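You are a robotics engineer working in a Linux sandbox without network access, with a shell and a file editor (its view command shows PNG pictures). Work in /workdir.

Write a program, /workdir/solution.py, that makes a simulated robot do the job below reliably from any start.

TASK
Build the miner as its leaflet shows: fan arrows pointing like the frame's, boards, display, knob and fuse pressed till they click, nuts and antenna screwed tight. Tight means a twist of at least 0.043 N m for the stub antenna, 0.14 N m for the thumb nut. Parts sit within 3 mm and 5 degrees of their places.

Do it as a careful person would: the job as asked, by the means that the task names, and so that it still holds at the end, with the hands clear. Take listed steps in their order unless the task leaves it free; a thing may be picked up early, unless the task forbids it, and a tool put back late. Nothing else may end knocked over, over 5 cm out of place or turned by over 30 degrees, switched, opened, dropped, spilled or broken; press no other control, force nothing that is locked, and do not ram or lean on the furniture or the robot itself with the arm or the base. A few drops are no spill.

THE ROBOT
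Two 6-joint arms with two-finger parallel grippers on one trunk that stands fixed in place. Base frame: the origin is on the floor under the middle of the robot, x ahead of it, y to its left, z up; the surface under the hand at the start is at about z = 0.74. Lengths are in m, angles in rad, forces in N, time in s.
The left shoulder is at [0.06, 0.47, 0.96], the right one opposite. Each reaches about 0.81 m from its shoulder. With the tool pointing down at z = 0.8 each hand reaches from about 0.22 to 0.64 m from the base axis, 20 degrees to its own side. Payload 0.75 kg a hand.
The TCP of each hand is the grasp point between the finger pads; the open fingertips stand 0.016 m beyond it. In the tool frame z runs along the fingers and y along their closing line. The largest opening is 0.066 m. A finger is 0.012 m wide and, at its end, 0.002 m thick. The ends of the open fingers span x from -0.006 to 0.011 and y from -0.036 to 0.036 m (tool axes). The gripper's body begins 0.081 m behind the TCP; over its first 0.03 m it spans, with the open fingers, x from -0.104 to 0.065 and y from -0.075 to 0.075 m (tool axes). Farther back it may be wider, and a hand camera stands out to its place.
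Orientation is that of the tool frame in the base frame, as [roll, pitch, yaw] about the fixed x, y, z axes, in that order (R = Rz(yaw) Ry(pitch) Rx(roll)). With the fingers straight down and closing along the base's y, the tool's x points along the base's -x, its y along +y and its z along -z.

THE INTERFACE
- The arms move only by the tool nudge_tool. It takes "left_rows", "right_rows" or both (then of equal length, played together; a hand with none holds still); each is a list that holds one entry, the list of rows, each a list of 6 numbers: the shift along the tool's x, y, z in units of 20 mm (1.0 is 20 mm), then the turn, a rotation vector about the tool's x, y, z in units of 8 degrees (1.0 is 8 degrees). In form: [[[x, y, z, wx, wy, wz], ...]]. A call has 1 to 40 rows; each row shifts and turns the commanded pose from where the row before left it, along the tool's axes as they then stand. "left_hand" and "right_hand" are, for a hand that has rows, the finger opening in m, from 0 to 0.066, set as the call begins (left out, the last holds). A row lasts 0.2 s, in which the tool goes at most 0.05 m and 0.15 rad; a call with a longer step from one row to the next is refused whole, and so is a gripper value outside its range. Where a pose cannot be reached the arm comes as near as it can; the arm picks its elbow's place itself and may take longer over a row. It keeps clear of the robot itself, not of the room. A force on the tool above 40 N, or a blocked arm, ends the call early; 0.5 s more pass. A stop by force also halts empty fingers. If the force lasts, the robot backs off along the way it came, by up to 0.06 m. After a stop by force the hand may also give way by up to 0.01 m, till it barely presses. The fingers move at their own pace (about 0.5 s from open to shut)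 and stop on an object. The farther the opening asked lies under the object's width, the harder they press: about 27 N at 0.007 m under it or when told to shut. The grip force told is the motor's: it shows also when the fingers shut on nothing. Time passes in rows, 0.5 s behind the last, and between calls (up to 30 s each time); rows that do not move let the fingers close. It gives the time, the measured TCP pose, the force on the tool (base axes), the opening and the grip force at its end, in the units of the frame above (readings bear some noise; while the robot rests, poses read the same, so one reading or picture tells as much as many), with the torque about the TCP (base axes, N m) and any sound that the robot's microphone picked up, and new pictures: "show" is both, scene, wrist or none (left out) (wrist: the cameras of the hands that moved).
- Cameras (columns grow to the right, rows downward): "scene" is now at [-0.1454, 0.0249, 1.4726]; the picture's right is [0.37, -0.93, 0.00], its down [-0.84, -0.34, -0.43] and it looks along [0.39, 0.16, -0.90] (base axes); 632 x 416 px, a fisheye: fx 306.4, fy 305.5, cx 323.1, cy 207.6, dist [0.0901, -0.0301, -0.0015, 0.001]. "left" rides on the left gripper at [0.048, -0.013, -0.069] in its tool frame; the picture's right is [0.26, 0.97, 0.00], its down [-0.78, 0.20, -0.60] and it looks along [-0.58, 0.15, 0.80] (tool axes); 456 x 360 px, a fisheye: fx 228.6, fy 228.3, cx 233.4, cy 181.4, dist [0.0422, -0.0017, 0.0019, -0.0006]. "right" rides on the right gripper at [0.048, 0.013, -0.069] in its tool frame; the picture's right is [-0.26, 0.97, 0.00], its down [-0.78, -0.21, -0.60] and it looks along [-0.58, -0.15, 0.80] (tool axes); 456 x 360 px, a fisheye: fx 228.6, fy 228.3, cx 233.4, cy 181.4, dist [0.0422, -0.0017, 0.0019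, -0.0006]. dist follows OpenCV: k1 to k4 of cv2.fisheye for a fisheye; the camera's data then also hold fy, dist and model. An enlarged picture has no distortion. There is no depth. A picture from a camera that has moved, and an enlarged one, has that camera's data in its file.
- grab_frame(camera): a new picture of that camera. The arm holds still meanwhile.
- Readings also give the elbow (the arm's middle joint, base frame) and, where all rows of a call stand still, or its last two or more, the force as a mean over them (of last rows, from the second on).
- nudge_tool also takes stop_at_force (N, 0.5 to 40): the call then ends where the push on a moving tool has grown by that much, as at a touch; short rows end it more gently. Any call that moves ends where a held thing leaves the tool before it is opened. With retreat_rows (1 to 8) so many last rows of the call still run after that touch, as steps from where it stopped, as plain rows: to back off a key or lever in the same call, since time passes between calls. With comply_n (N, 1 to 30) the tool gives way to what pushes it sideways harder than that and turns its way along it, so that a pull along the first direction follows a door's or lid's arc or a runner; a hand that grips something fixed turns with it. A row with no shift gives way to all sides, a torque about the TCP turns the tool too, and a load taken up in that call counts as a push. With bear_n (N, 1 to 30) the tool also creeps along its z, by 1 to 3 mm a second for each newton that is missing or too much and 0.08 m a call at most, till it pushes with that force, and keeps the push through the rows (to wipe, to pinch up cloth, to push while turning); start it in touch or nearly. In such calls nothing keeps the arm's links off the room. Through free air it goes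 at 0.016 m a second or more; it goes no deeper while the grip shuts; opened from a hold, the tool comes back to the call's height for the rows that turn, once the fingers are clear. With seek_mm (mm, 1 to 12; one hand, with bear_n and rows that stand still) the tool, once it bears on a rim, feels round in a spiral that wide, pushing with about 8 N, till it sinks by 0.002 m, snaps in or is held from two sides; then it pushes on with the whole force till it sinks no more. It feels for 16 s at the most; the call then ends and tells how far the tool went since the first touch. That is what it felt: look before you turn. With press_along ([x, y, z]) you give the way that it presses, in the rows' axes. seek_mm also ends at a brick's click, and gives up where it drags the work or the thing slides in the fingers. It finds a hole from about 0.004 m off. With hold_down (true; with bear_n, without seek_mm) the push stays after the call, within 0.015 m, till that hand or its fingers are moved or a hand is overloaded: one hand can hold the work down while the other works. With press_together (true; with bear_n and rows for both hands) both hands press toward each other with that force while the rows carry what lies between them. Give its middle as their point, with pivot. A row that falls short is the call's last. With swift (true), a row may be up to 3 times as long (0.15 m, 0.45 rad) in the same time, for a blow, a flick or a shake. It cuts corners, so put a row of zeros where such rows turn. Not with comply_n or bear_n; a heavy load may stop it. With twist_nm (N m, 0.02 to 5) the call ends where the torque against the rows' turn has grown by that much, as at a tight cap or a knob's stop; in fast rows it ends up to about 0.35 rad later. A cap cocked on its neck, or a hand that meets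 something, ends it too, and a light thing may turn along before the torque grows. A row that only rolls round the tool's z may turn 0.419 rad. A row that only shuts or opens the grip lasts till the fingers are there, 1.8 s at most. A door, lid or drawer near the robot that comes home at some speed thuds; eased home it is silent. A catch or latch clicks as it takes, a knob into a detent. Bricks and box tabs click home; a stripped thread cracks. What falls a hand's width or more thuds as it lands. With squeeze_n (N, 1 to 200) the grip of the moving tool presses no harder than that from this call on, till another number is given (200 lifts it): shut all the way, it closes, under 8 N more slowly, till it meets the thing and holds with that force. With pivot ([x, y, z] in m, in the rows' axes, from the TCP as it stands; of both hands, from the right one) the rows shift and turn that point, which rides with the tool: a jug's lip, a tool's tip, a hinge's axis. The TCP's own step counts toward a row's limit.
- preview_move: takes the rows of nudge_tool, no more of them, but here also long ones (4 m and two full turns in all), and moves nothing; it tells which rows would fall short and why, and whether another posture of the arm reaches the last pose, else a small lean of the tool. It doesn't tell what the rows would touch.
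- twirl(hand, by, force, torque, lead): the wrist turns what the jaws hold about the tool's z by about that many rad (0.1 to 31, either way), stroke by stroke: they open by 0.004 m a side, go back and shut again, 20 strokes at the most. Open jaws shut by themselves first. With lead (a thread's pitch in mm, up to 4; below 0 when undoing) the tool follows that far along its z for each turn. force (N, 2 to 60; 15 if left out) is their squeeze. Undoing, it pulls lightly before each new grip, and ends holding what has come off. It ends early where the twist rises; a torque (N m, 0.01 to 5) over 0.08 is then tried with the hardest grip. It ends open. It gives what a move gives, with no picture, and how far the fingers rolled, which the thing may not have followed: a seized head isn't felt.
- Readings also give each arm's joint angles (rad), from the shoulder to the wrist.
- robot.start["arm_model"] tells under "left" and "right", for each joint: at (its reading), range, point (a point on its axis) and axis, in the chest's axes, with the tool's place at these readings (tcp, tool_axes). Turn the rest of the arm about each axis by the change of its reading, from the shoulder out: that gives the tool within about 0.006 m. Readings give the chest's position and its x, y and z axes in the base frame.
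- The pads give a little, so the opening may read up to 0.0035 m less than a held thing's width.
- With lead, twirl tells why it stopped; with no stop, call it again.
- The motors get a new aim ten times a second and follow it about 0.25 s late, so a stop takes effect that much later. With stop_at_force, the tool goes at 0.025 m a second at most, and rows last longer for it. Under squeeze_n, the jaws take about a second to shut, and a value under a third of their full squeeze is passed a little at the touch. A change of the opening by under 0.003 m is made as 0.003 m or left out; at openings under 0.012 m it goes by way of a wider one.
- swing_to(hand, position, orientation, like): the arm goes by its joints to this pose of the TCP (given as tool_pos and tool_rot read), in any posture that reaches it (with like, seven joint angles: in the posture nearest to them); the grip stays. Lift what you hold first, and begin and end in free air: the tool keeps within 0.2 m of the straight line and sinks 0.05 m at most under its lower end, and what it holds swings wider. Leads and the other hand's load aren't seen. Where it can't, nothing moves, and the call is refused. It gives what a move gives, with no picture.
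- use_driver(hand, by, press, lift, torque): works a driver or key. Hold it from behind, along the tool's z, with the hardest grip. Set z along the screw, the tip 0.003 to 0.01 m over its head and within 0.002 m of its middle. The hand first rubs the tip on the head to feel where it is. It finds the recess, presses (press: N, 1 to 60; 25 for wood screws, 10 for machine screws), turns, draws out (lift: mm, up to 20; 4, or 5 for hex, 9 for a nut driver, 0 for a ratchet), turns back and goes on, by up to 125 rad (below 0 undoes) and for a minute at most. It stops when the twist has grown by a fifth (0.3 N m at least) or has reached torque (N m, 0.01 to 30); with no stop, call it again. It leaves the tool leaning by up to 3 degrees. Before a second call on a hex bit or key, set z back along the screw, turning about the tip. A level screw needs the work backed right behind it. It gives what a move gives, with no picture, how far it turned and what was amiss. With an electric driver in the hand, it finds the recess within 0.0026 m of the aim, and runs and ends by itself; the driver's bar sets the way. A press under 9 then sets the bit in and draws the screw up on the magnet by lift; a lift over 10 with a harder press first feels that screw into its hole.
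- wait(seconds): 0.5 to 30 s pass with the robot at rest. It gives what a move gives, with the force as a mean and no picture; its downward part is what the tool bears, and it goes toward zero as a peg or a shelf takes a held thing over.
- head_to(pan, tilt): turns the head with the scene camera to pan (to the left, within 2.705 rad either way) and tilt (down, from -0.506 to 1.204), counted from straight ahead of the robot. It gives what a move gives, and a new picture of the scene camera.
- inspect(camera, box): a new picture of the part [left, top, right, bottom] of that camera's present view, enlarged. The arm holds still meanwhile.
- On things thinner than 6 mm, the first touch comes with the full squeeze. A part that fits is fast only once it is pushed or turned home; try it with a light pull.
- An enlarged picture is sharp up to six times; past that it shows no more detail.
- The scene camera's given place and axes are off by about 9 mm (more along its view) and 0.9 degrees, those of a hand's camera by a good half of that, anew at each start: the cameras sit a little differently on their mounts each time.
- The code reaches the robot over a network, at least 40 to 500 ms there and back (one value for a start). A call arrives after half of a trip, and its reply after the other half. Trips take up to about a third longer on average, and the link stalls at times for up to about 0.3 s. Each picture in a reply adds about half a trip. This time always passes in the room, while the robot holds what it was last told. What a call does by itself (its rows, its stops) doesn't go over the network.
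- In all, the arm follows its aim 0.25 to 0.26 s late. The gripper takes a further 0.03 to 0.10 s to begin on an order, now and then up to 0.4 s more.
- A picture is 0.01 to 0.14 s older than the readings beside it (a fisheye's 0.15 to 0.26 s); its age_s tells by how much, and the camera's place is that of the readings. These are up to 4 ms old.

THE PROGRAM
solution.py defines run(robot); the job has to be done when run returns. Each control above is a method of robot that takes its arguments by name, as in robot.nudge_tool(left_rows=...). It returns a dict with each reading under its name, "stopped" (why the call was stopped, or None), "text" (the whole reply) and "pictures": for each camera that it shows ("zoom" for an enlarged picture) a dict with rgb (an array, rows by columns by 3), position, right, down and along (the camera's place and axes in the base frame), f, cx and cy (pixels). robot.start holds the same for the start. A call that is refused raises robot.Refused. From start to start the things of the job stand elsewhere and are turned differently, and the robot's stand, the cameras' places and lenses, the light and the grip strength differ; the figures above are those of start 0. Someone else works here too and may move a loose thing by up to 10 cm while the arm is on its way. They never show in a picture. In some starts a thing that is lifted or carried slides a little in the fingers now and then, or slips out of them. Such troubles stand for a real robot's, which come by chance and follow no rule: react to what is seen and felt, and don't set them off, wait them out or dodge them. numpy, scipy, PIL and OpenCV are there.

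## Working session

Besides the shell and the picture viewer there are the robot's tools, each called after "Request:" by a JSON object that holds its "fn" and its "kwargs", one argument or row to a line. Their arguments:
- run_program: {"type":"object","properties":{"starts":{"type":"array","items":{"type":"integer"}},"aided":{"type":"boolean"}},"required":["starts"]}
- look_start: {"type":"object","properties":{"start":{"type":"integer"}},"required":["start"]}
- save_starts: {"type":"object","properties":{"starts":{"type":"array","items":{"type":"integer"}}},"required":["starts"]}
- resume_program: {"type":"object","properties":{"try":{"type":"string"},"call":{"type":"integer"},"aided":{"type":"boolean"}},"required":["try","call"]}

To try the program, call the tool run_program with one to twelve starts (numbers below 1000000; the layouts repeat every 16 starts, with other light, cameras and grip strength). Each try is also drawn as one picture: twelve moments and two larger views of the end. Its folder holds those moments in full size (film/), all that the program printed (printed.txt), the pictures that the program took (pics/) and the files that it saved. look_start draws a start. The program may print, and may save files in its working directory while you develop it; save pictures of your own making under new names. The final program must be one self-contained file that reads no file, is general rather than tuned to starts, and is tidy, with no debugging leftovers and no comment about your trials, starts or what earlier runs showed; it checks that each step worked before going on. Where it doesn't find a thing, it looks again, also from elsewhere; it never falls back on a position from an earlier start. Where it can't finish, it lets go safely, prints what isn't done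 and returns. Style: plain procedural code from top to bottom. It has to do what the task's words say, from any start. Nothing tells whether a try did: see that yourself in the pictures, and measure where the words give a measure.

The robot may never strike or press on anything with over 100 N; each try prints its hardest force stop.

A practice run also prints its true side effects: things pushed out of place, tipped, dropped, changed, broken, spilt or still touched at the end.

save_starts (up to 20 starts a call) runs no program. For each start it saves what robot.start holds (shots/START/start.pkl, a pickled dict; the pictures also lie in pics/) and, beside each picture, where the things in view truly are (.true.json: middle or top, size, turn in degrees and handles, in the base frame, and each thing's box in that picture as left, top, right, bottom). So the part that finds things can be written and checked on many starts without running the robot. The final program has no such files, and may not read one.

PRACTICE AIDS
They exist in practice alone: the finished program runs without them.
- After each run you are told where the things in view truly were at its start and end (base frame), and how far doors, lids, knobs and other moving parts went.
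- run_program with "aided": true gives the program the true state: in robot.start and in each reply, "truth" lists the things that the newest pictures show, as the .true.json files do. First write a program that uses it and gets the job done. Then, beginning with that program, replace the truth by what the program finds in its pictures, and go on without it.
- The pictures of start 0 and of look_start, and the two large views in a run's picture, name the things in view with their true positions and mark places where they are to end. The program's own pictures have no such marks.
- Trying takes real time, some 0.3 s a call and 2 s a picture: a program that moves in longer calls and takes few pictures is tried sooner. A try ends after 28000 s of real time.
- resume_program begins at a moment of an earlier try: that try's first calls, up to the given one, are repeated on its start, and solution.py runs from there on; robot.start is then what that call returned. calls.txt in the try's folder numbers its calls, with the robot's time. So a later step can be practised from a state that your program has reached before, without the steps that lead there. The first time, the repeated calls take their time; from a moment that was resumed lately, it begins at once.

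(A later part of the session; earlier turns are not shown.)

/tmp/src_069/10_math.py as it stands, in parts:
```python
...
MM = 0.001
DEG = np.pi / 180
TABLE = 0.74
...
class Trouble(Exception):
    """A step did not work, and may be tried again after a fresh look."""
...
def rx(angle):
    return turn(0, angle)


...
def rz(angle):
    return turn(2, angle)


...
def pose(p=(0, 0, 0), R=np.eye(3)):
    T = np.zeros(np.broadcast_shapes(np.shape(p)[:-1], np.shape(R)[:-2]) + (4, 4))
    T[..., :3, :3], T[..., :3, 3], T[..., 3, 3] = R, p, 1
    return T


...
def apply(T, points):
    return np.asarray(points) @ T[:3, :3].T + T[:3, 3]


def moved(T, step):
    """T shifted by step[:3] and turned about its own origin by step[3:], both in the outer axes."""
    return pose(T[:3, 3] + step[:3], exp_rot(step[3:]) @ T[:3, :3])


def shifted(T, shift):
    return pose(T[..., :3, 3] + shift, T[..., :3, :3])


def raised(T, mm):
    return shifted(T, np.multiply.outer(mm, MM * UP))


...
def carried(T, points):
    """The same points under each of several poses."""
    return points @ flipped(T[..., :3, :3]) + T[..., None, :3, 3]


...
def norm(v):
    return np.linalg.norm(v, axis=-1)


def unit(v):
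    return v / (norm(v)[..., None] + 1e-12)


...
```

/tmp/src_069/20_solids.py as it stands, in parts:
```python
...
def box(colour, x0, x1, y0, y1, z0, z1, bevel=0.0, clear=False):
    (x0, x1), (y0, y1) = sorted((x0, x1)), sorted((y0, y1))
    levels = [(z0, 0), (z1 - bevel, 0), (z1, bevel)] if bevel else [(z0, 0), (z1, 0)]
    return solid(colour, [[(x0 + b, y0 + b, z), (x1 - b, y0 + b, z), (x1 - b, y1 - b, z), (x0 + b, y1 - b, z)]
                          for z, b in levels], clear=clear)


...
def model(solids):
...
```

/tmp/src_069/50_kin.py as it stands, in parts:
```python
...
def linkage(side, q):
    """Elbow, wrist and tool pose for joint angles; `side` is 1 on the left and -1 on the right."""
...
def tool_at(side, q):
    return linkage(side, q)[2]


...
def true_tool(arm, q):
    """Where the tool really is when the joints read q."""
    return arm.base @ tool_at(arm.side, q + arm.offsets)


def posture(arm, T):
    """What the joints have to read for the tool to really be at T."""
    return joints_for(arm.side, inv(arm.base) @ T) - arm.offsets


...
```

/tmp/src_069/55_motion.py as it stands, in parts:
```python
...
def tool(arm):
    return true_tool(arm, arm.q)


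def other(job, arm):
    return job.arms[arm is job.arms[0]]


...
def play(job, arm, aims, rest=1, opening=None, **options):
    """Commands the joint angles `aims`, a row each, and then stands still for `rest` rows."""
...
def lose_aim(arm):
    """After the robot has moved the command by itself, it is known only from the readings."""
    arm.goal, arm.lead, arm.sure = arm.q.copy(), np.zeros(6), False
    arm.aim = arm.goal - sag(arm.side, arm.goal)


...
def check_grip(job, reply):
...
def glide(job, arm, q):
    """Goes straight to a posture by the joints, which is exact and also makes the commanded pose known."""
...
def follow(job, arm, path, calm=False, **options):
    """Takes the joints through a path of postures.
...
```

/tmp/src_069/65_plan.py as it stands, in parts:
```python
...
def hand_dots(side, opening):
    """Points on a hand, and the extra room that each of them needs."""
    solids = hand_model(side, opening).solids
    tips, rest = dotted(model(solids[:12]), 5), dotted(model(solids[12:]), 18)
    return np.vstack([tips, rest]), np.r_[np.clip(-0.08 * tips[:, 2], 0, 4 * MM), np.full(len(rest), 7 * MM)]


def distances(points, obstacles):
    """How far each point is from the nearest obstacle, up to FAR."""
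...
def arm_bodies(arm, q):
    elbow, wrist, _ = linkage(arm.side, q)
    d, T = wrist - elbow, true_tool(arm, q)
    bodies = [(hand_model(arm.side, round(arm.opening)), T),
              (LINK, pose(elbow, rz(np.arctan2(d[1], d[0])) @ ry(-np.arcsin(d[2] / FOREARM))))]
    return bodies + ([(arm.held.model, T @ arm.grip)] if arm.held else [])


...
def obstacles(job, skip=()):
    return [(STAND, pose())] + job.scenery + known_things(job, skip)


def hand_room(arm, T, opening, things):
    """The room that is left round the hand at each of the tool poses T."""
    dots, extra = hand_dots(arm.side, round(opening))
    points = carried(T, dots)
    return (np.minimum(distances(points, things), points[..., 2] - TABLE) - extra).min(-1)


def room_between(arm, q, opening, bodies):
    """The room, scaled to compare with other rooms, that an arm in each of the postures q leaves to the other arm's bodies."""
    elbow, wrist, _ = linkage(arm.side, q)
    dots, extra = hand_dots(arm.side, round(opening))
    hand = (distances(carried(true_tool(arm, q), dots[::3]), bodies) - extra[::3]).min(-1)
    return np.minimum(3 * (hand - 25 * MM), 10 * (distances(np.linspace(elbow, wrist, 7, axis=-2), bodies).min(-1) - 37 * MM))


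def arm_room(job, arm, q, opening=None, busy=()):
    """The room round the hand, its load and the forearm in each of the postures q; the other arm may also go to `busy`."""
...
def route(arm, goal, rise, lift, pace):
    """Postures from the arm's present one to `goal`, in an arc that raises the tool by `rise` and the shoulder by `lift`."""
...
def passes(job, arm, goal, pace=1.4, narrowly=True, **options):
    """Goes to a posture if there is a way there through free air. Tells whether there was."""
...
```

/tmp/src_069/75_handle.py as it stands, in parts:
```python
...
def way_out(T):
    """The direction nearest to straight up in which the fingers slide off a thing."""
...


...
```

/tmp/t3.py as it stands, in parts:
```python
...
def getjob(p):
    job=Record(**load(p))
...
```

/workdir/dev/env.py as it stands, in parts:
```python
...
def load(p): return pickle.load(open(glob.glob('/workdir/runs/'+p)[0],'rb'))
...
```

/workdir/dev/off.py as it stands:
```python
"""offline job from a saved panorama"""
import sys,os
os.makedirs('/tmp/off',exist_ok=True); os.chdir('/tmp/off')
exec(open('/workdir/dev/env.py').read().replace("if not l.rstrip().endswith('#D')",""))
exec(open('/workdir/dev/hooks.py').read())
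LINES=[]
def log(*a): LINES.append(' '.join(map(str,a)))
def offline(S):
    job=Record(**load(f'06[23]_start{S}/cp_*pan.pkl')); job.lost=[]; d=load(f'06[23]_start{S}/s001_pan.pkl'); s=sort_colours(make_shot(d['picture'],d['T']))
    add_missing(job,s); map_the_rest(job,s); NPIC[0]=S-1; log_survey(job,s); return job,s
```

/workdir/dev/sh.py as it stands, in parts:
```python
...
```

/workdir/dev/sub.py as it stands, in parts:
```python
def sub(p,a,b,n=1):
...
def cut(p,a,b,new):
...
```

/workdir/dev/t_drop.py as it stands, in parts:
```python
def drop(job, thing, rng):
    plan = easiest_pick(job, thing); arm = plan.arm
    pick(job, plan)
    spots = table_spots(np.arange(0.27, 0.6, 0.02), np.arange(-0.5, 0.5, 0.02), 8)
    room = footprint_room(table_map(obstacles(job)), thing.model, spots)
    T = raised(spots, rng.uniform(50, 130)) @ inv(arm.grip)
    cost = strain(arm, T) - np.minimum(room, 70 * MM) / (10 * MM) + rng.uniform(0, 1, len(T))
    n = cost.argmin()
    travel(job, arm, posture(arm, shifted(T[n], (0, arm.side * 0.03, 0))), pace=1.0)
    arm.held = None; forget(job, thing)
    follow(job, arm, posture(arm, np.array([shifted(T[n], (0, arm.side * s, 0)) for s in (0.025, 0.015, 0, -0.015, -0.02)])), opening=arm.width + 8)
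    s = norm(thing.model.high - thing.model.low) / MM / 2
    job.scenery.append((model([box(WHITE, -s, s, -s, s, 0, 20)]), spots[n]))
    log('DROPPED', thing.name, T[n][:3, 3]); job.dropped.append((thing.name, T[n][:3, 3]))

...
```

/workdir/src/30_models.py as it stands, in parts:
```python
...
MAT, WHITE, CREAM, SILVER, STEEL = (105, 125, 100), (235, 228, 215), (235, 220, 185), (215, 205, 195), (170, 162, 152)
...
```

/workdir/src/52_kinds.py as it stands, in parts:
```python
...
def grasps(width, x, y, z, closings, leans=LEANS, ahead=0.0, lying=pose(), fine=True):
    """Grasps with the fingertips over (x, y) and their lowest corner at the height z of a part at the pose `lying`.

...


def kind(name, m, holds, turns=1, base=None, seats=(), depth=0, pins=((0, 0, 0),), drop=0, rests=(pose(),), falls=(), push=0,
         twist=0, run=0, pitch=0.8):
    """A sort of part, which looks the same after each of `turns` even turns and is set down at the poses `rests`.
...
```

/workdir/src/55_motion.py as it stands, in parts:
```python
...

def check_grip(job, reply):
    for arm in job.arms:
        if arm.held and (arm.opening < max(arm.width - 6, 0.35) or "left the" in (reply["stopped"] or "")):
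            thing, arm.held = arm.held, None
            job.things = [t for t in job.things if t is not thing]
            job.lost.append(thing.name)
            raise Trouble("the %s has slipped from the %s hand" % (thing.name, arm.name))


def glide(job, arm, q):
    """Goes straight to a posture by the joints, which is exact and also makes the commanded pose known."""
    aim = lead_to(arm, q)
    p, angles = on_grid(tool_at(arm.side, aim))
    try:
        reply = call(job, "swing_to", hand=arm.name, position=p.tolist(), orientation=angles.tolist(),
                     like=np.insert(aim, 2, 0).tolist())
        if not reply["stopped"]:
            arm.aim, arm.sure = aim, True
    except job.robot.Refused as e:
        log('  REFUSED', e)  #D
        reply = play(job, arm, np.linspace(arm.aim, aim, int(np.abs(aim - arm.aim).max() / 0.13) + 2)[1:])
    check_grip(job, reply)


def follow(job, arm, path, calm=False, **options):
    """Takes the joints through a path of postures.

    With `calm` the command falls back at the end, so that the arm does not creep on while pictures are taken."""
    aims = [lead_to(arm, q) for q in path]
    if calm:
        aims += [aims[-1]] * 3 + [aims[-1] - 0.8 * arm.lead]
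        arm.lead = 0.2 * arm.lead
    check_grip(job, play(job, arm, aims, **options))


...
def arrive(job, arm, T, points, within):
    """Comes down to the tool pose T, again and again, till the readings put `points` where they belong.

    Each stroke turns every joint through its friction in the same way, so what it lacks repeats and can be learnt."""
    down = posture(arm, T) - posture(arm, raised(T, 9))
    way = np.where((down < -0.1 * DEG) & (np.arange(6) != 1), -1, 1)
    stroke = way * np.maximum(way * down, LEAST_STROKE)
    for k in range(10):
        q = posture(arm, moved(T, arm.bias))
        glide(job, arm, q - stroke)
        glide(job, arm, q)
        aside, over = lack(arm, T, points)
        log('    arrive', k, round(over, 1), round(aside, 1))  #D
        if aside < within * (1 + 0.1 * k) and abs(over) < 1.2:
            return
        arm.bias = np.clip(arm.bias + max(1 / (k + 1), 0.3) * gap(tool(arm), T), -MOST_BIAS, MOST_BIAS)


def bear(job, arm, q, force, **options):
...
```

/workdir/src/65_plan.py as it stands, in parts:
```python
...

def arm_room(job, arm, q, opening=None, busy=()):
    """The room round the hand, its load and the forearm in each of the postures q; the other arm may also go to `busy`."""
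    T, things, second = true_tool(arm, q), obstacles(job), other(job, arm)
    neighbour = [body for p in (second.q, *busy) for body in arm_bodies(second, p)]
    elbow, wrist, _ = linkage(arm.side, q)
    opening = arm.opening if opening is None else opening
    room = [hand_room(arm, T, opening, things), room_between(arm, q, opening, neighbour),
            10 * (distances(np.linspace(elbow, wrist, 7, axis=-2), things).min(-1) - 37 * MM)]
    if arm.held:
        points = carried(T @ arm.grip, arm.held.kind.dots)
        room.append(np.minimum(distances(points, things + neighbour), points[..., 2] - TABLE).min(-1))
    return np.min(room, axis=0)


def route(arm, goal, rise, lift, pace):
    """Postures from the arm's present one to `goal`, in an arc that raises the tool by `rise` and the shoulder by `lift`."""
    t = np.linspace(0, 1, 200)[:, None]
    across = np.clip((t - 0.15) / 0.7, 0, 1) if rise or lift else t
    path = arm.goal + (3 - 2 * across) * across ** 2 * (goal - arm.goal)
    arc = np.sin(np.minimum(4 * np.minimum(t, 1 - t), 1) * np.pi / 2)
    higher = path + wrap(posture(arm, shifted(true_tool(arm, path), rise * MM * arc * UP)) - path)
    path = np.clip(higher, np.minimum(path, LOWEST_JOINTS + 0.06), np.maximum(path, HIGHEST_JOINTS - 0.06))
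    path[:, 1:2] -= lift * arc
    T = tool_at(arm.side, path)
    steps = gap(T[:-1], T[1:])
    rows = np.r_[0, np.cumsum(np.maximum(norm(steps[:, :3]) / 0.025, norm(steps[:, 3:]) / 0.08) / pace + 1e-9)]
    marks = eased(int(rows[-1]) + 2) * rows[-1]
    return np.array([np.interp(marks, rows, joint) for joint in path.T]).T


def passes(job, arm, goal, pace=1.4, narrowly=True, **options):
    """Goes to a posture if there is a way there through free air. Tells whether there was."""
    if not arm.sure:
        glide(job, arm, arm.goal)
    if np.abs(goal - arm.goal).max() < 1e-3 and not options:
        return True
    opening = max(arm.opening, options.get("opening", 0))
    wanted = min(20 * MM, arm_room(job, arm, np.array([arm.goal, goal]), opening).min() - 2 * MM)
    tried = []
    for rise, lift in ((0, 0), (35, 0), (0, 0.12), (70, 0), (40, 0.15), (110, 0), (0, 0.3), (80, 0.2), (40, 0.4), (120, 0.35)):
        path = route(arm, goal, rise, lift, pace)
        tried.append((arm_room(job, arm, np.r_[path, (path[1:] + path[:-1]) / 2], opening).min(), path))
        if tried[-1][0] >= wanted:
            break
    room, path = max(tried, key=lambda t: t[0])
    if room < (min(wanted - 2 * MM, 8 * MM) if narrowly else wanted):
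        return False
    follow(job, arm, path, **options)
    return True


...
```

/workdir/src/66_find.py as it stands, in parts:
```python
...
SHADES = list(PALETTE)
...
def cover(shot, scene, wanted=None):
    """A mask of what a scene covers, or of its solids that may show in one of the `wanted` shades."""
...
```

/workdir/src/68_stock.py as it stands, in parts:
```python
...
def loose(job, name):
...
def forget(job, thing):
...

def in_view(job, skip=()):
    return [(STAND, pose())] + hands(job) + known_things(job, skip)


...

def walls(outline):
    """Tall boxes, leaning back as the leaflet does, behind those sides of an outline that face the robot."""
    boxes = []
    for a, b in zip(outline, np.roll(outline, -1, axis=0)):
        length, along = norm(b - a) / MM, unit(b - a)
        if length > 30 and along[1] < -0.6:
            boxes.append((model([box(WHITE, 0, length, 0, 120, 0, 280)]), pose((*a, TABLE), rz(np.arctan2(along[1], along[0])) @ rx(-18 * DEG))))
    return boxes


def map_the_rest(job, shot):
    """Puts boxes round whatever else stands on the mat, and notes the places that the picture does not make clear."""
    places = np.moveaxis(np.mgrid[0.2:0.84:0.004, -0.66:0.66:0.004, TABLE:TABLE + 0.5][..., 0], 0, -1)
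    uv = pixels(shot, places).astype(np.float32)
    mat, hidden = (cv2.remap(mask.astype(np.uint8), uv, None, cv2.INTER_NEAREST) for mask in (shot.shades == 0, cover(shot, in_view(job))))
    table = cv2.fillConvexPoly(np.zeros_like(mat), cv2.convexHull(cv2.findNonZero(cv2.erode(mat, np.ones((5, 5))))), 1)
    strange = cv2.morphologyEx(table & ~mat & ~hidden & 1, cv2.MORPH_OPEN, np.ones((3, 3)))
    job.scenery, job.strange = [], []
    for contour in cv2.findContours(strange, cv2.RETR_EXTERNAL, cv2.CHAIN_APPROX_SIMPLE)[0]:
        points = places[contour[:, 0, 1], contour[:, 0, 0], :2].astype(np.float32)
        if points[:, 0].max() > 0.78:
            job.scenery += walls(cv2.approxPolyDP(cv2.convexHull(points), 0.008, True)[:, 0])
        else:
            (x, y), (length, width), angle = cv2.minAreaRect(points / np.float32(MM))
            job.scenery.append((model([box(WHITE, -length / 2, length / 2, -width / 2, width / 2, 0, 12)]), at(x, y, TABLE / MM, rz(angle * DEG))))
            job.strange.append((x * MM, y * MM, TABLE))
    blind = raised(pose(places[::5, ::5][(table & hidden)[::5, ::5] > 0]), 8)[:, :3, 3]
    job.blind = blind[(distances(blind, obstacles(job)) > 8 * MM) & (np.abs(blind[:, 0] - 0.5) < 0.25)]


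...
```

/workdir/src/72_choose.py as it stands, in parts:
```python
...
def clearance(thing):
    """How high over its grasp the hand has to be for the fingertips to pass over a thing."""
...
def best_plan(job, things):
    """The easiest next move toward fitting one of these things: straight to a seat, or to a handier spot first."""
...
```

```bash
cd /workdir && grep -B14 -A3 "call 569" runs/071_start106/log.txt | cut -c1-170; grep -B8 -A8 "frame is not where" runs/071_start106/log.txt | cut -c1-170; grep -A8 "call 592" runs/071_start106/log.txt | cut -c1-170; grep -B3 -A2 "call 856" runs/071_start96/log.txt | cut -c1-420;  sed -n '853,858p' runs/071_start96/calls.txt | cut -c1-250; sed -n '566,570p' runs/071_start106/calls.txt | cut -c1-250
```

```text
[ 658]     arrive 2 0.5 0.4
[ 658]   poke [ 0. -0.  0.] (np.float64(0.6413427123185894), np.float64(5.109805768849197)) [ 0.1  0.8 -1.5]
[ 661]     locate 0 [-0.04 -0.34 -0.22  0.02  0.03 -0.  ] l:0.64/600/w0.9 s:0.80/398/w1.0 r:0.73/600/w0.9
[ 661]     locate 1 [ 0.06 -0.11 -0.16  0.09 -0.02  0.06] l:0.41/272/w1.0 s:0.60/129/w1.0 r:0.00/1/w1.0
[ 661]   grip change [-0.15 -0.3  -0.22  0.03  0.02 -0.  ] on seat [-0.51  0.01  5.4   0.25  0.11  0.02]
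[ 661]   poked 0.5303007874953458 -2.9659817658657897
[ 662]   lower 5.5 -> 0.8 [-0.55 -0.96  0.79 -0.22  0.16 -0.13] [-2.  -3.9  3. ]
[ 666]     locate 0 [-0.21 -0.7   0.96 -0.13  0.03 -0.12] l:0.63/600/w0.9 s:0.75/490/w1.0 r:0.79/600/w0.9
[ 666]     locate 1 [ 0.03  0.07  0.29  0.05  0.01 -0.09] l:0.39/220/w1.0 s:0.62/117/w1.0 r:0.00/5/w1.0
[ 667]   FITTED deck [-0.54 -0.69  0.51 -0.09  0.02 -0.03] 0.79
[ 667] checkpoint 0566_deck call 566
[ 668] PLAN thumb nut right grasp 0 cost 0.0 [ 0.41 -0.1 ] None
[ 672]     locate 0 [ 1.62 -1.04 -0.87  0.05 -0.05 -0.1 ] r:0.66/450/w1.0
[ 672]     locate 0 [-0.03 -0.06 -0.4   0.04 -0.03 -0.1 ] r:0.66/440/w1.0
[ 674]   call 569 nudge_tool stopped in row 2 (right hand): the force on the tool passed its limit at 42 N (the readings are from after the stop); the commanded pose is n
[ 676]   call 570 swing_to stopped (right hand): the force on the tool passed its limit at 43 N (the readings are from after the stop); the commanded pose is now the meas
[ 677]   call 571 swing_to stopped (right hand): the force on the tool passed its limit at 50 N (the readings are from after the stop); the commanded pose is now the meas
[ 677]     arrive 0 68.8 58.8
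[ 358]     arrive 0 0.3 2.0
[ 358]     arrive 1 0.3 0.6
[ 359]     descend 0 -0.3 1.0
[ 359]   gripped fan guard 1.2 of 2.5 30.0 [ 0.54  0.74  0.28 -0.34  0.03  0.08]
[ 366]   watch [ 0.07 -0.88  0.46] 0.2199999999997799 2.8962905258582796
[ 368] checkpoint 0234_hover call 234
[ 371]     locate 0 [ 0.39 -1.2   0.61 -0.01 -0.3   0.13] r:0.52/248/w1.0 s:0.54/292/w1.0 l:0.47/225/w1.0
[ 371]     locate 1 [ 0.04  0.5   0.01 -0.01  0.    0.05] r:0.17/351/w1.0 s:0.23/600/w1.0 l:0.23/600/w1.0
[ 371] TROUBLE the frame is not where it was
[ 371] checkpoint 0237_trouble call 237
[ 383]   group board rack [ 1.14  0.09  0.17 -0.15  0.03  0.12] 0.7052630940949323
[ 383]   group panel rack [-3.62 -1.25  0.79 -0.24 -0.53  0.52] 0.6667183952639664
[ 383]   group frame [11.26  4.57 -0.3  -0.01 -0.04  2.47] 0.7232264403076794
[ 386]    seen display [ 606.56 -283.37  738.05] -86 21 [0.44 0.49 0.39 1.   0.94]
[ 386]   survey lacking ['display'] scenery 5 strange 1 blind 60
[ 386] PLAN fan guard left grasp 0 cost 0.0 [0.47 0.26] None
[ 391]   watch [ 0.07 -0.88  0.46] 0.21999999999977987 2.895689288668568
[ 701]   call 592 swing_to stopped (right hand): the force on the tool passed its limit at 53 N (the readings are from after the stop); the commanded pose is now the meas
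[ 701]     descend 1 81.1 51.7
[ 702]     descend 2 -2.7 5.8
[ 703]   gripped thumb nut 18.4 of 19.8 29.9 [ 5.87  0.65  2.64 -0.93 -0.95  1.49]
[ 707]   watch [0.37 0.81 0.46] 0.21999999999977993 2.4918007080003712
[ 709] checkpoint 0600_hover call 600
[ 711]     locate 0 [-0.03 -1.44  0.6   0.33 -0.68  0.13] l:0.64/146/w0.7 s:0.44/87/w1.0 r:0.67/235/w0.9
[ 711]     locate 1 [-0.05  0.02  0.   -0.   -0.   -0.01] l:0.06/557/w1.0 s:0.10/600/w1.0 r:0.08/517/w1.0
[ 712] TROUBLE the deck is not where it was
[1138]     locate 0 [ 0.94  1.28 -0.85 -0.22 -0.44 -0.04] r:0.62/600/w1.0
[1138]     locate 0 [ 0.05 -0.04 -0.21 -0.15 -0.3   0.  ] r:0.62/600/w1.0
[1139]     arrive 0 45.1 22.7
[1140]   call 856 swing_to stopped (right hand): the force on the tool passed its limit at 40 N (the readings are from after the stop); the commanded pose is now the measured one 
[1140]     arrive 1 47.3 21.6
[1140]     arrive 2 45.5 22.7
853 1543.7 s swing_to
854 1544.4 s swing_to
855 1545.2 s swing_to
856 1546.3 s swing_to
857 1547.2 s swing_to
858 1548.0 s swing_to
566 1074.5 s inspect
567 1080.0 s nudge_tool
568 1080.1 s inspect
569 1081.4 s nudge_tool
570 1082.6 s swing_to
```

```bash
cd /workdir && ls runs/071_start106/pics | sed -n '1,3p'; ls runs/071_start106/film | tr '\n' ' '; cat > /tmp/t4.py <<'E'
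exec(open('/tmp/t3.py').read().split('for p,n')[0])
for p,n in (('071_start96/cp_0849*','display'),('071_start106/cp_0566*','thumb nut')):
    job=getjob(p); plan=best_plan(job,loose(job,n)); t=plan.thing; arm=plan.arm
    T=t.T@plan.start@t.kind.grasps[plan.grasp]; print(T, posture(arm,T), 'other', other(job,arm).q, tool(other(job,arm))[:3,3])
    for h in (0,20,40,60,80):
        q=posture(arm,raised(T,h))
        dots,extra=hand_dots(arm.side,40)
        P=apply(raised(T,h),dots)
        print(h,arm_room(job,arm,q[None],40)/MM,[(x.name,round(distances(P,[(x.model,x.T)]).min()/MM)) for x in job.things if distances(P,[(x.model,x.T)]).min()<0.03], distances(P,job.scenery).min(), [p.round(3) for p in linkage(arm.side,q)[:2]])
E
python3 /tmp/t4.py
```

```text
000_left.json
000_left.png
000_right.json
00_0s.png 01_65s.png 02_118s.png 03_225s.png 04_345s.png 05_478s.png 06_666s.png 07_924s.png 08_1207s.png 09_1495s.png 10_1765s.png 11_2052s.png [[-0.86  0.5  -0.02  0.61]
 [ 0.5   0.86  0.01 -0.33]
 [ 0.02  0.   -1.    0.76]
 [ 0.    0.    0.    1.  ]] [0.25 1.03 0.89 0.02 1.21 0.72] other [ 0.66  0.48  1.53  0.91  1.18 -1.8 ] [0.35 0.05 0.93]
0 [1.97] [('display', 2)] 0.031217235334246807 [array([ 0.34, -0.4 ,  1.06]), array([ 0.61, -0.33,  0.96])]
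20 [12.94] [('display', 13)] 0.03739757522174575 [array([ 0.34, -0.4 ,  1.07]), array([ 0.61, -0.33,  0.98])]
40 [32.65] [] 0.04357791510924469 [array([ 0.33, -0.4 ,  1.08]), array([ 0.61, -0.33,  1.  ])]
60 [42.76] [] 0.049758254996743634 [array([ 0.33, -0.4 ,  1.09]), array([ 0.61, -0.33,  1.02])]
80 [43.] [] 0.05 [array([ 0.33, -0.4 ,  1.09]), array([ 0.61, -0.33,  1.04])]
[[ 1.   -0.03 -0.    0.41]
 [-0.03 -1.   -0.   -0.1 ]
 [ 0.    0.   -1.    0.76]
 [ 0.    0.    0.    1.  ]] [ 0.83  0.8   1.37 -0.05  0.92 -2.25] other [ 0.5   0.28  1.91  1.04  1.01 -1.62] [0.35 0.14 0.92]
0 [5.5] [('deck', 30), ('thumb nut', 10)] 0.05 [array([ 0.23, -0.28,  1.13]), array([ 0.4 , -0.1 ,  0.96])]
20 [16.02] [('thumb nut', 16)] 0.05 [array([ 0.23, -0.29,  1.14]), array([ 0.4 , -0.1 ,  0.98])]
40 [34.01] [] 0.05 [array([ 0.22, -0.29,  1.15]), array([ 0.4, -0.1,  1. ])]
60 [43.] [] 0.05 [array([ 0.22, -0.29,  1.15]), array([ 0.4 , -0.1 ,  1.02])]
80 [43.] [] 0.05 [array([ 0.21, -0.3 ,  1.16]), array([ 0.4 , -0.1 ,  1.04])]
```

```bash
cd /workdir && ls runs/071_start106/o*c56* runs/071_start106/o*c60* runs/071_start96/o*c85*; ls runs/071_start106/pics | grep -E "^(56|57|58|59|60)" | grep png | tr '\n' ' '; sed -n '/call 569/,/call 592/p' runs/071_start106/log.txt | grep -v "swing_to" | cut -c1-150 | head -20; python3 dev/sh.py 071_start106 'o*c568,o*c60[0-9],film/08' 420
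```

```text
runs/071_start106/o105_c560.jpg
runs/071_start106/o106_c566.jpg
runs/071_start106/o107_c568.jpg
runs/071_start106/o108_c568.jpg
runs/071_start106/o109_c603.jpg
runs/071_start96/o142_c851.jpg
runs/071_start96/o143_c851.jpg
562_zoom.png 563_zoom.png 564_zoom.png 571_zoom.png 572_zoom.png 573_zoom.png 575_zoom.png 593_zoom.png 594_zoom.png 595_zoom.png 603_zoom.png 604_zoom.png 605_zoom.png 609_zoom.png [ 674]   call 569 nudge_tool stopped in row 2 (right hand): the force on the tool passed its limit at 42 N (the readings are from after the stop); the
[ 677]     arrive 0 68.8 58.8
[ 680]     arrive 1 69.1 59.7
[ 682]     arrive 2 69.1 60.3
[ 684]     arrive 3 68.8 60.7
[ 687]     arrive 4 68.8 60.4
[ 689]     arrive 5 69.1 61.0
[ 692]     arrive 6 68.8 59.9
[ 694]     arrive 7 68.8 59.0
[ 697]     arrive 8 69.0 56.9
[ 699]     arrive 9 69.0 54.9
[ 700]     descend 0 81.5 56.5
```

View /workdir/dev/m.jpg

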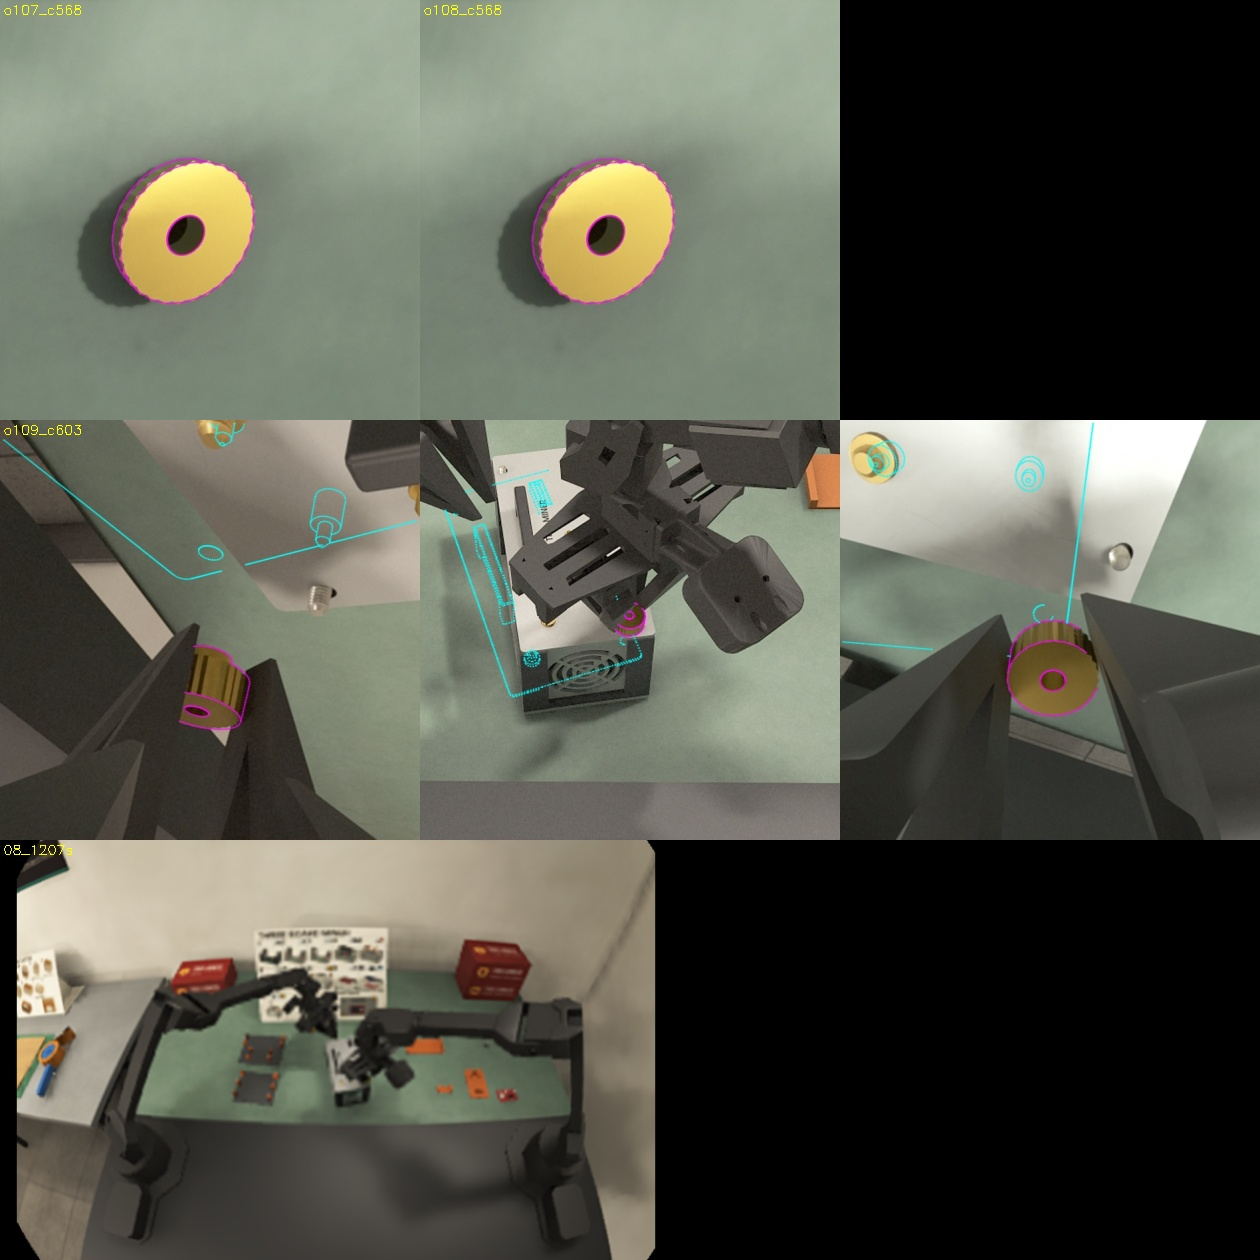

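```bash
cd /workdir && cat > /tmp/t4.py <<'E'
exec(open('/tmp/t3.py').read().split('for p,n')[0])
import json
for p,n,s in (('071_start96/cp_0849*','display','071_start96/s142.pkl'),('071_start106/cp_0566*','thumb nut','071_start106/s107.pkl')):
    job=getjob(p); plan=best_plan(job,loose(job,n)); t=plan.thing; arm=plan.arm
    T=t.T@plan.start@t.kind.grasps[plan.grasp]; over=posture(arm, shifted(T, clearance(t) * MM * way_out(T)))
    d=load(s); H=d['hands'][arm.side<0][2]
    print('start',arm.goal,tool(arm)[:3,3],'over',over,true_tool(arm,over)[:3,3],'\nreal',posture(arm,H),H[:3,3])
    for rise, lift in ((0, 0), (35, 0), (0, 0.12), (70, 0), (40, 0.15), (110, 0), (0, 0.3), (80, 0.2), (40, 0.4), (120, 0.35)):
        path = route(arm, over, rise, lift, 1.4); print(rise,lift,len(path),arm_room(job, arm, np.r_[path, (path[1:] + path[:-1]) / 2], 60).min()/MM, arm_room(job, arm, np.array([arm.goal, over]), 60)/MM)
E
python3 /tmp/t4.py; sed -n '566,569p' runs/071_start106/calls.txt;  sed -n '849,852p' runs/071_start96/calls.txt
```

```text
start [ 1.24  0.46  1.52 -0.38  1.06  1.37] [ 0.28 -0.04  0.89] over [0.25 0.99 0.89 0.02 1.26 0.72] [ 0.61 -0.33  0.79] 
real [0.25 0.94 0.86 0.01 1.26 0.74] [ 0.63 -0.32  0.82]
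0 0 15 -76.26961469016167 [25.33 23.9 ]
35 0 17 -16.152695495754227 [25.33 23.9 ]
0 0.12 19 -3.1843872827402757 [25.33 23.9 ]
70 0 19 -22.29825930873358 [25.33 23.9 ]
40 0.15 21 -8.912964560541178 [25.33 23.9 ]
110 0 21 -26.620854723442918 [25.33 23.9 ]
0 0.3 24 23.902130026014053 [25.33 23.9 ]
80 0.2 25 23.902130026014053 [25.33 23.9 ]
40 0.4 28 23.902130026014053 [25.33 23.9 ]
120 0.35 31 23.902130026014053 [25.33 23.9 ]
start [ 1.19  0.82  0.86 -0.17  1.29 -2.24] [0.31 0.06 0.89] over [ 0.83  0.74  1.37 -0.04  0.97 -2.25] [ 0.41 -0.1   0.79] 
real [ 0.91  0.67  1.32 -0.    0.95 -2.26] [ 0.4  -0.05  0.84]
0 0 8 -41.35982358262433 [-43.87  28.32]
35 0 10 -48.283725981521386 [-43.87  28.32]
0 0.12 11 -48.46889808951006 [-43.87  28.32]
70 0 11 -48.14256115666029 [-43.87  28.32]
40 0.15 14 -48.45243457891238 [-43.87  28.32]
110 0 16 -48.29898381743358 [-43.87  28.32]
0 0.3 17 -48.68154153525971 [-43.87  28.32]
80 0.2 18 -48.50465255023739 [-43.87  28.32]
40 0.4 22 -48.62513647791136 [-43.87  28.32]
120 0.35 27 -48.53995950218521 [-43.87  28.32]
566 1074.5 s inspect
567 1080.0 s nudge_tool
568 1080.1 s inspect
569 1081.4 s nudge_tool
849 1532.0 s inspect
850 1541.4 s nudge_tool
851 1541.4 s inspect
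852 1542.9 s nudge_tool
```

```bash
cd /workdir
cat dev/sim.py; cat src/70_start.py; sed -n 1,100p src/20_solids.py | grep -A22 "^def model"; grep -n "^def " src/10_math.py src/40_vision.py src/20_solids.py | cut -d: -f3- | tr '\n' ';'
```

```text
"""offline plan simulation"""
exec(open('/workdir/dev/off.py').read())
OUT=[]
def survey(job): job.surveyed=True
def look_around(job,name): pass
def stage(*a): pass
def lean(T): return round(np.arccos(np.clip(-T[2,2],-1,1))/DEG)
def carry_out(job,p):
    if not np.isfinite(p.cost): raise Trouble('inf plan')
    t,k=p.thing,p.thing.kind; job.surveyed=False; T=t.T@p.start@k.grasps[p.grasp]
    tag=t.name.split()[-1][:4]+p.arm.name[0].upper()
    if p.spot is None:
        b=fitted(job,k.base)[0]; s=k.seats[p.place]@p.turned; t.T,t.on_frame,t.state,t.place=b.T@s,b.on_frame@s,'fitted',p.place
        if p.cost>3.5: OUT.append(f'{tag}{p.cost:.0f}/{lean(T)}')
    else:
        t.T=p.spot; OUT.append(f'>{tag}{p.cost:.0f}/{lean(T)}')
def why(job,t):
    k=t.kind; out=[]
    named=[('stand',(STAND,pose()))]+[('scen',x) for x in job.scenery]+[(o.name,(o.model,o.T)) for o in job.things if o is not t]
    for arm in job.arms:
        T=((t.T@k.turns)[:,None]@k.grasps).reshape(-1,4,4); W=np.tile(k.widths,len(k.turns)); c0=strain(arm,T); c=np.maximum(c0,strain(arm,raised(T,clearance(t)))); ok=np.flatnonzero(np.isfinite(c))
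        if not len(ok): out.append(f'{arm.name[0]}:reach{np.isfinite(c0).sum()}'); continue
        r=[hand_room(arm,T[i],least_opening(W[i]),[x for _,x in named]) for i in ok]; i=ok[np.argmax(r)]
        n=min([('table',[])]+[(n,[x]) for n,x in named],key=lambda a:hand_room(arm,T[i],least_opening(W[i]),a[1]))[0]
        out.append(f'{arm.name[0]}:{len(ok)} room{max(r)/MM:.1f} {n} lean{lean(T[i])}'+(f' seat{seat_options(job,arm,t).min():.0f}' if k.base else ''))
    return f'@{(t.T[:2,3]/MM).round()} {heading(t.T)/DEG:.0f} '+', '.join(out)
for L in map(int,sys.argv[1:]):
    job=Record(**pickle.load(open(f'/tmp/off/job{L}.pkl','rb'))); OUT.clear(); t0=time.time()
    for t in job.things:
        if t.kind: t.kind=KINDS[t.name]; t.model=t.kind.model
    job.frame=loose(job,'frame')[0]; F=[t for t in pickle.load(open('/workdir/dev/truth.pkl','rb'))[L%16] if t['name']=='miner frame'][0]
    A=pose((*F['centre'][:2],TABLE),rz(F['yaw']*DEG))@inv(job.frame.T); A=pose(apply(A,job.frame.T[:3,3])-job.frame.T[:3,3])
    for t in job.things: t.T=A@t.T
    job.scenery=[(m,A@T) for m,T in job.scenery]
    unpack_racks(job); job.surveyed=True
    try: bring_frame(job)
    except Trouble as e: OUT.append('FAIL frame '+why(job,job.frame)); job.frame.T=pose((.3,-.02,TABLE)); job.things=[t for t in job.things if t is job.frame or not t.kind or t.rack or norm(t.T[:2,3]-(.3,-.02))>.12]
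    job.frame.state='fitted'; f=job.frame.T
    for k in list(KINDS.values())[1:]:
        for _ in range(5):
            if not free_seats(job,k): break
            try: carry_out(job,next_plan(job,k.name))
            except Trouble as e:
                OUT.append('FAIL['+k.name+(' '+why(job,loose(job,k.name)[0])+']' if loose(job,k.name) else ' unseen]'))
                t=(loose(job,k.name) or [None])[0]
                if t is None: t=new_thing(k.name,pose()); job.things.append(t)
                n=free_seats(job,k)[0]; b=fitted(job,k.base)[0]; t.T,t.on_frame,t.state,t.place=b.T@k.seats[n],b.on_frame@k.seats[n],'fitted',n
    print(L,round(time.time()-t0),'s',(f[:2,3]/MM).round(),round(heading(f)/DEG),' '.join(OUT))
# ---------------------------------------------------------------- getting ready

def new_job(robot):
    job = Record(robot=robot, things=[], scenery=[], lost=[], sightings=[], clicks=0, doubt=4, surveyed=False)
    job.arms = [Record(name=name, side=side, held=None, grasp=0, failed=Counter(), bias=np.zeros(6))
                for name, side in (("left", 1), ("right", -1))]
    take_readings(job, robot.start)
    for arm in job.arms:
        arm.eye = make_eye(arm.name, robot.start["pictures"][arm.name], arm, robot.start)
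    for arm in sorted(job.arms, key=lambda a: -a.side * tool_at(a.side, a.q)[1, 3]):
        lose_aim(arm)
        glide(job, arm, PARKED)
    job.head = make_eye("scene", call(job, "head_to", pan=0.0, tilt=0.9)["pictures"]["scene"])
    job.eyes = [arm.eye for arm in job.arms] + [job.head]
    set_calibration(job, np.zeros(42))
    return job


def sight_fingers(job, arm):
    """Finds how the hand's camera sits by looking at the fingers."""
    for opening in (66, 36):
        set_fingers(job, arm, opening)
        m, T = model(finger_solids(arm.opening)), tool(arm)
        shot = shoot(job, arm.eye, apply(T, np.array([[0, -44, 0], [0, 44, 0]]) * MM))
        tries = [fit(m, moved(T, np.r_[shift * T[:3, 2], 0, 0, 0]), spread(7, 1.2), shot, 16) for shift in (0, -6 * MM, 6 * MM)]
        found = max(tries, key=lambda f: f.score)
        log(arm.name, 'fingers', mmdeg(gap(pose(), inv(T) @ found.T)), [round(f.score, 2) for f in tries]); show('fing', shot, [(m, found.T)])  #D
        if found.score > 0.3:
            record_sighting(job, shot, found, None)
    set_fingers(job, arm, 66, rows=1)


def sight_frame(job, eye, slack):
    """Takes a picture of the frame and keeps the fit for the calibration. Gives its pose in the camera's axes, or None."""
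    T = landmark(job, job.mark)
    shot = shoot(job, eye, apply(T, FRAME.outline), slack / 2)
    if shot is None:
        return None
    turns = (0, -3 * DEG, 3 * DEG) if slack > 12 else (0,)
    found = max((fit(FRAME, T @ at(R=rz(a)), spread(slack / 2, slack / 8), shot, slack, veils=hands(job)) for a in turns),
                key=lambda f: f.score)
    log(eye.name, 'frame', mmdeg(gap(T, found.T)), round(found.score, 2), found.count); show('frame', shot, [(FRAME, found.T)])  #D
    if found.score < 0.45 or found.count < 200:
        return None
    record_sighting(job, shot, found, job.mark)
    r = calibrate(job)
    log('   misfit', r[-1].round(1), r.max().round(1))  #D
    return inv(shot.T) @ found.T


def learn_arm(job, arm, count):
    """Looks at the frame from postures that differ as much as they can. Tells whether it was seen from most of them."""
    postures, _ = viewpoints(arm, landmark(job, job.mark)[:3, 3] + 0.04 * UP, (0.22, 0.28, 0.35))
    postures = postures[:: len(postures) // 300 + 1]
    postures = postures[arm_room(job, arm, postures) > 28 * MM]
    weights = np.array([2, 2, 1.5, 1.5, 1.5, 1])
    chosen = [postures[norm((postures - np.median(postures, axis=0)) * weights).argmin()]]
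    while len(chosen) < count:
        chosen.append(postures[np.min([norm((postures - q) * weights) for q in chosen], axis=0).argmax()])
    known, sightings = sum(s.eye is arm.eye and s.mark is not None for s in job.sightings), 0
    for q in chosen[:1] + sorted(chosen[1:], key=lambda q: q[5]):
        travel(job, arm, q, calm=True)
        sightings += sight_frame(job, arm.eye, (34, 20, 14, 8)[min(min(known, 1) + sightings, 3)]) is not None
    travel(job, arm, PARKED)
    return sightings >= count / 2


def learn_errors(job, frame, views):
    """Takes the frame, where it now stands, as a landmark for calibrating arms and cameras."""
    park(job)
    job.mark, earlier = add_landmark(job, frame.T), list(job.sightings)
    before = sight_frame(job, job.head, 12)
    after = sight_frame(job, job.head, 12) if before is not None and all(learn_arm(job, arm, views) for arm in job.arms) else None
    if after is None or norm(gap(before, after) / np.r_[2 * MM, 2 * MM, 12 * MM, [1.5 * DEG] * 3]) > 1.5:
        job.sightings = earlier
        calibrate(job)
        raise Trouble("the frame has not stayed where it was seen")
    frame.T = landmark(job, job.mark)
def model(solids):
    m = Record(solids=solids)
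    for name in ("starts", "ends", "face_a", "face_b", "corners"):
        setattr(m, name, np.vstack([getattr(s, name) for s in solids]))
    m.sharp = (m.face_a * m.face_b).sum(1) < 0.87
    m.edge_owner = np.repeat(np.arange(len(solids)), [len(s.starts) for s in solids])
    m.first = np.cumsum([0] + [len(s.corners) for s in solids])[:-1]
    m.low, m.high = m.corners.min(0), m.corners.max(0)
    m.middle = (m.low + m.high) / 2
    m.outline = np.array(np.meshgrid(*zip(m.low, m.high))).reshape(3, -1).T
    low, high = np.minimum.reduceat(m.corners, m.first), np.maximum.reduceat(m.corners, m.first)
    bulky = (high - low).min(1) > 0.1 * MM
    m.painted = ~bulky[m.edge_owner, None] * np.eye(3)[(high - low).argmin(1)][m.edge_owner]
    m.centres, m.halves = (low + high)[bulky] / 2, (high - low)[bulky] / 2
    return m


def dotted(m, step):
    """Points along a model's sharp edges, about `step` millimetres apart."""
    points = np.vstack([np.linspace(a, b, int(norm(b - a) / (step * MM)) + 2)
                        for a, b in zip(m.starts[m.sharp], m.ends[m.sharp])])
    return points[np.unique(np.round(points / (0.5 * step * MM)), axis=0, return_index=True)[1]]

def turn(axis, angle):;def rx(angle):;def ry(angle):;def rz(angle):;def exp_rot(v):;def log_rot(R):;def flipped(R):;def pose(p=(0, 0, 0), R=np.eye(3)):;def at(x=0, y=0, z=0, R=np.eye(3)):;def inv(T):;def apply(T, points):;def moved(T, step):;def shifted(T, shift):;def raised(T, mm):;def gap(A, B):;def carried(T, points):;def heading(T):;def tilt(T):;def wrap(a):;def norm(v):;def unit(v):;def spread(mm, deg, R=np.eye(3)):;def lever(arm):;def tones(rgb):;def camera_pose(picture):;def make_shot(picture, T):;def reduced(shot, k):;def pixels(shot, points):;def rays(shot, uv):;def on_level(shot, uv, z):;def cast(scene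, shot, uv):;def edge_samples(m, T, shot, others=(), count=700, veils=()):;def edge_candidates(e, shot, reach):;def edge_slopes(e, T, shot):;def snap(m, T, shot, prior, cov, reach, others=(), veils=(), count=600):;def slide(m, T, shot, reach, others=(), veils=(), keep=1):;def grain(shot, point):;def coarse(shot, point, mm):;def fit(m, prior, cov, shot, slack, others=(), veils=()):;def solid(colour, rings, axes="xyz", clear=False):;def prism(colour, outline, w0, w1, axes="xyz"):;def box(colour, x0, x1, y0, y1, z0, z1, bevel=0.0, clear=False):;def rounded(u, v, radius):;def lathe(colour, u, v, profile, axes="xyz", n=20):;def spot(colour, u, v, w, radius, axes="xyz"):;def arrow(colour, u, v, w, length, shaft, head, barb, axes="xyz"):;def socket(colour, x, y, z0, z1, outer, inner, bevel):;def model(solids):;def dotted(m, step):;def placed(m, T):;
```

```bash
cd /workdir && cp -r src /tmp/src_071 && python3 - <<'E'
exec(open('dev/sub.py').read())
# ---- moves that are held up
cut('55','def check_grip(job, reply):','def glide(', '''def check_move(job, mover, reply):
    """Raises Trouble if a hand has lost its load, or if something has held up the arm that moved."""
    stop = reply["stopped"] or ""
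    for arm in job.arms:
        if arm.held and (arm.opening < max(arm.width - 6, 0.35) or ("left the" in stop and "(%s" % other(job, arm).name not in stop)):
            thing, arm.held = arm.held, None
            lose(job, thing)
            raise Trouble("the %s has slipped from the %s hand" % (thing.name, arm.name))
    if "force" in stop or norm((tool(mover) - true_tool(mover, mover.goal))[:3, 3]) > 30 * MM:
        lose_aim(mover)
        raise Trouble("something is in the way of the %s arm" % mover.name)


''')
sub('55','    check_grip(job, reply)\n','    check_move(job, arm, reply)\n')
sub('55','check_grip(job, play(job, arm, aims, **options))','check_move(job, arm, play(job, arm, aims, **options))')
sub('55','''        if aside < within * (1 + 0.1 * k) and abs(over) < 1.2:
            return
''','''        if aside < within * (1 + 0.1 * k) and abs(over) < 1.2:
            return
        if k and max(aside, over) > 12:
            raise Trouble("something is in the way of the %s hand" % arm.name)
''')
sub('68','''def in_view(job''','''def lose(job, thing):
    forget(job, thing)
    job.lost.append(thing.name)


def in_view(job''')
sub('75','''    arm.held = None
    forget(job, work.thing)
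''','''    arm.held = None
    lose(job, work.thing)
''')
# ---- rooms, one by one
cut('65','def arm_room(','def route(','''def rooms(job, arm, q, opening=None, busy=()):
    """The room round the hand, the forearm and the load (rows) in each of the postures q; the other arm may also go to `busy`."""
    T, things, second = true_tool(arm, q), obstacles(job), other(job, arm)
    neighbour = [body for p in (second.q, *busy) for body in arm_bodies(second, p)]
    elbow, wrist, _ = linkage(arm.side, q)
    opening = arm.opening if opening is None else opening
    room = [hand_room(arm, T, opening, things), room_between(arm, q, opening, neighbour),
            10 * (distances(np.linspace(elbow, wrist, 7, axis=-2), things).min(-1) - 37 * MM)]
    if arm.held:
        points = carried(T @ arm.grip, arm.held.kind.dots)
        room += [np.minimum(distances(points, things), points[..., 2] - TABLE).min(-1), distances(points, neighbour).min(-1)]
    return np.array(room)


def arm_room(job, arm, q, opening=None, busy=()):
    return rooms(job, arm, q, opening, busy).min(0)


''')
cut('65','    wanted = min(20 * MM, arm_room','    follow(job, arm, path, **options)','''    ends, tried = np.array([arm.goal, goal]), []
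    at_ends = rooms(job, arm, ends, opening)[..., None] - 2 * MM
    for rise, lift in ((0, 0), (35, 0), (0, 0.12), (70, 0), (40, 0.15), (110, 0), (0, 0.3), (80, 0.2), (40, 0.4), (120, 0.35)):
        path = route(arm, goal, rise, lift, pace)
        steps = np.r_[path, (path[1:] + path[:-1]) / 2]
        away = norm(tool_at(arm.side, steps)[:, :3, 3] - tool_at(arm.side, ends)[:, None, :3, 3])
        room = rooms(job, arm, steps, opening)
        wanted = np.minimum(20 * MM, (at_ends + np.maximum(away - 40 * MM, 0) / 4).min(1))
        if (room >= wanted).all():
            break
        tried.append(((room - np.minimum(wanted - 2 * MM, 8 * MM)).min(), path))
    else:
        spare, path = max(tried, key=lambda t: t[0])
        if spare < 0 or not narrowly:
            return False
''')
# ---- upright boxes
cut('68','def walls(outline):','def map_the_rest','''def walls(outline, leaflet):
    """Tall boxes behind those sides of an outline that face the robot. The leaflet leans back; stacked cartons may jut out."""
    boxes = []
    for a, b in zip(outline, np.roll(outline, -1, axis=0)):
        length, along = norm(b - a) / MM, unit(b - a)
        if length > 30 and along[1] < -0.6:
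            boxes.append((model([box(WHITE, 0, length, 0 if leaflet else -8, 120, 0, 280)]),
                          pose((*a, TABLE), rz(np.arctan2(along[1], along[0])) @ rx(-18 * DEG * leaflet))))
    return boxes


''')
sub('68','''    mat, hidden = (cv2.remap(mask.astype(np.uint8), uv, None, cv2.INTER_NEAREST) for mask in (shot.shades == 0, cover(shot, in_view(job))))
''','''    mat, red, hidden = (cv2.remap(mask.astype(np.uint8), uv, None, cv2.INTER_NEAREST)
                        for mask in (shot.shades == 0, shot.shades == SHADES.index("red"), cover(shot, in_view(job))))
''')
sub('68','''            job.scenery += walls(cv2.approxPolyDP(cv2.convexHull(points), 0.008, True)[:, 0])
''','''            leaflet = cv2.mean(red, cv2.drawContours(np.zeros_like(red), [contour], 0, 1, -1))[0] < 0.1
            job.scenery += walls(cv2.approxPolyDP(cv2.convexHull(points), 0.008, True)[:, 0], leaflet)
''')
E
cat dev/sub.py; grep -rn "check_grip" src dev/*.py | head; grep -rhoE "stopped[^:]*: [a-z ]+" runs/06[4-9]*/log.txt runs/07*/log.txt | sed -E 's/[0-9]+/N/g' | sort | uniq -c
```

```text
def sub(p,a,b,n=1):
    p='/workdir/src/'+[f for f in __import__('os').listdir('/workdir/src') if f.startswith(p)][0]
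    s=open(p).read(); assert s.count(a)>=1,(p,a); assert n==0 or s.count(a)==n,(p,a,s.count(a)); open(p,'w').write(s.replace(a,b))
def cut(p,a,b,new):
    p='/workdir/src/'+[f for f in __import__('os').listdir('/workdir/src') if f.startswith(p)][0]
    s=open(p).read(); i=s.index(a); j=s.index(b,i+1) if b else len(s); open(p,'w').write(s[:i]+new+s[j:])
     26 stopped (right hand): the force on the tool passed its limit at 
      2 stopped (right hand): the held thing left the tool
      6 stopped in row N (left hand): the held thing left the tool
      1 stopped in row N (right hand): the force on the tool passed its limit at 
      5 stopped in row N (right hand): the held thing left the tool
```

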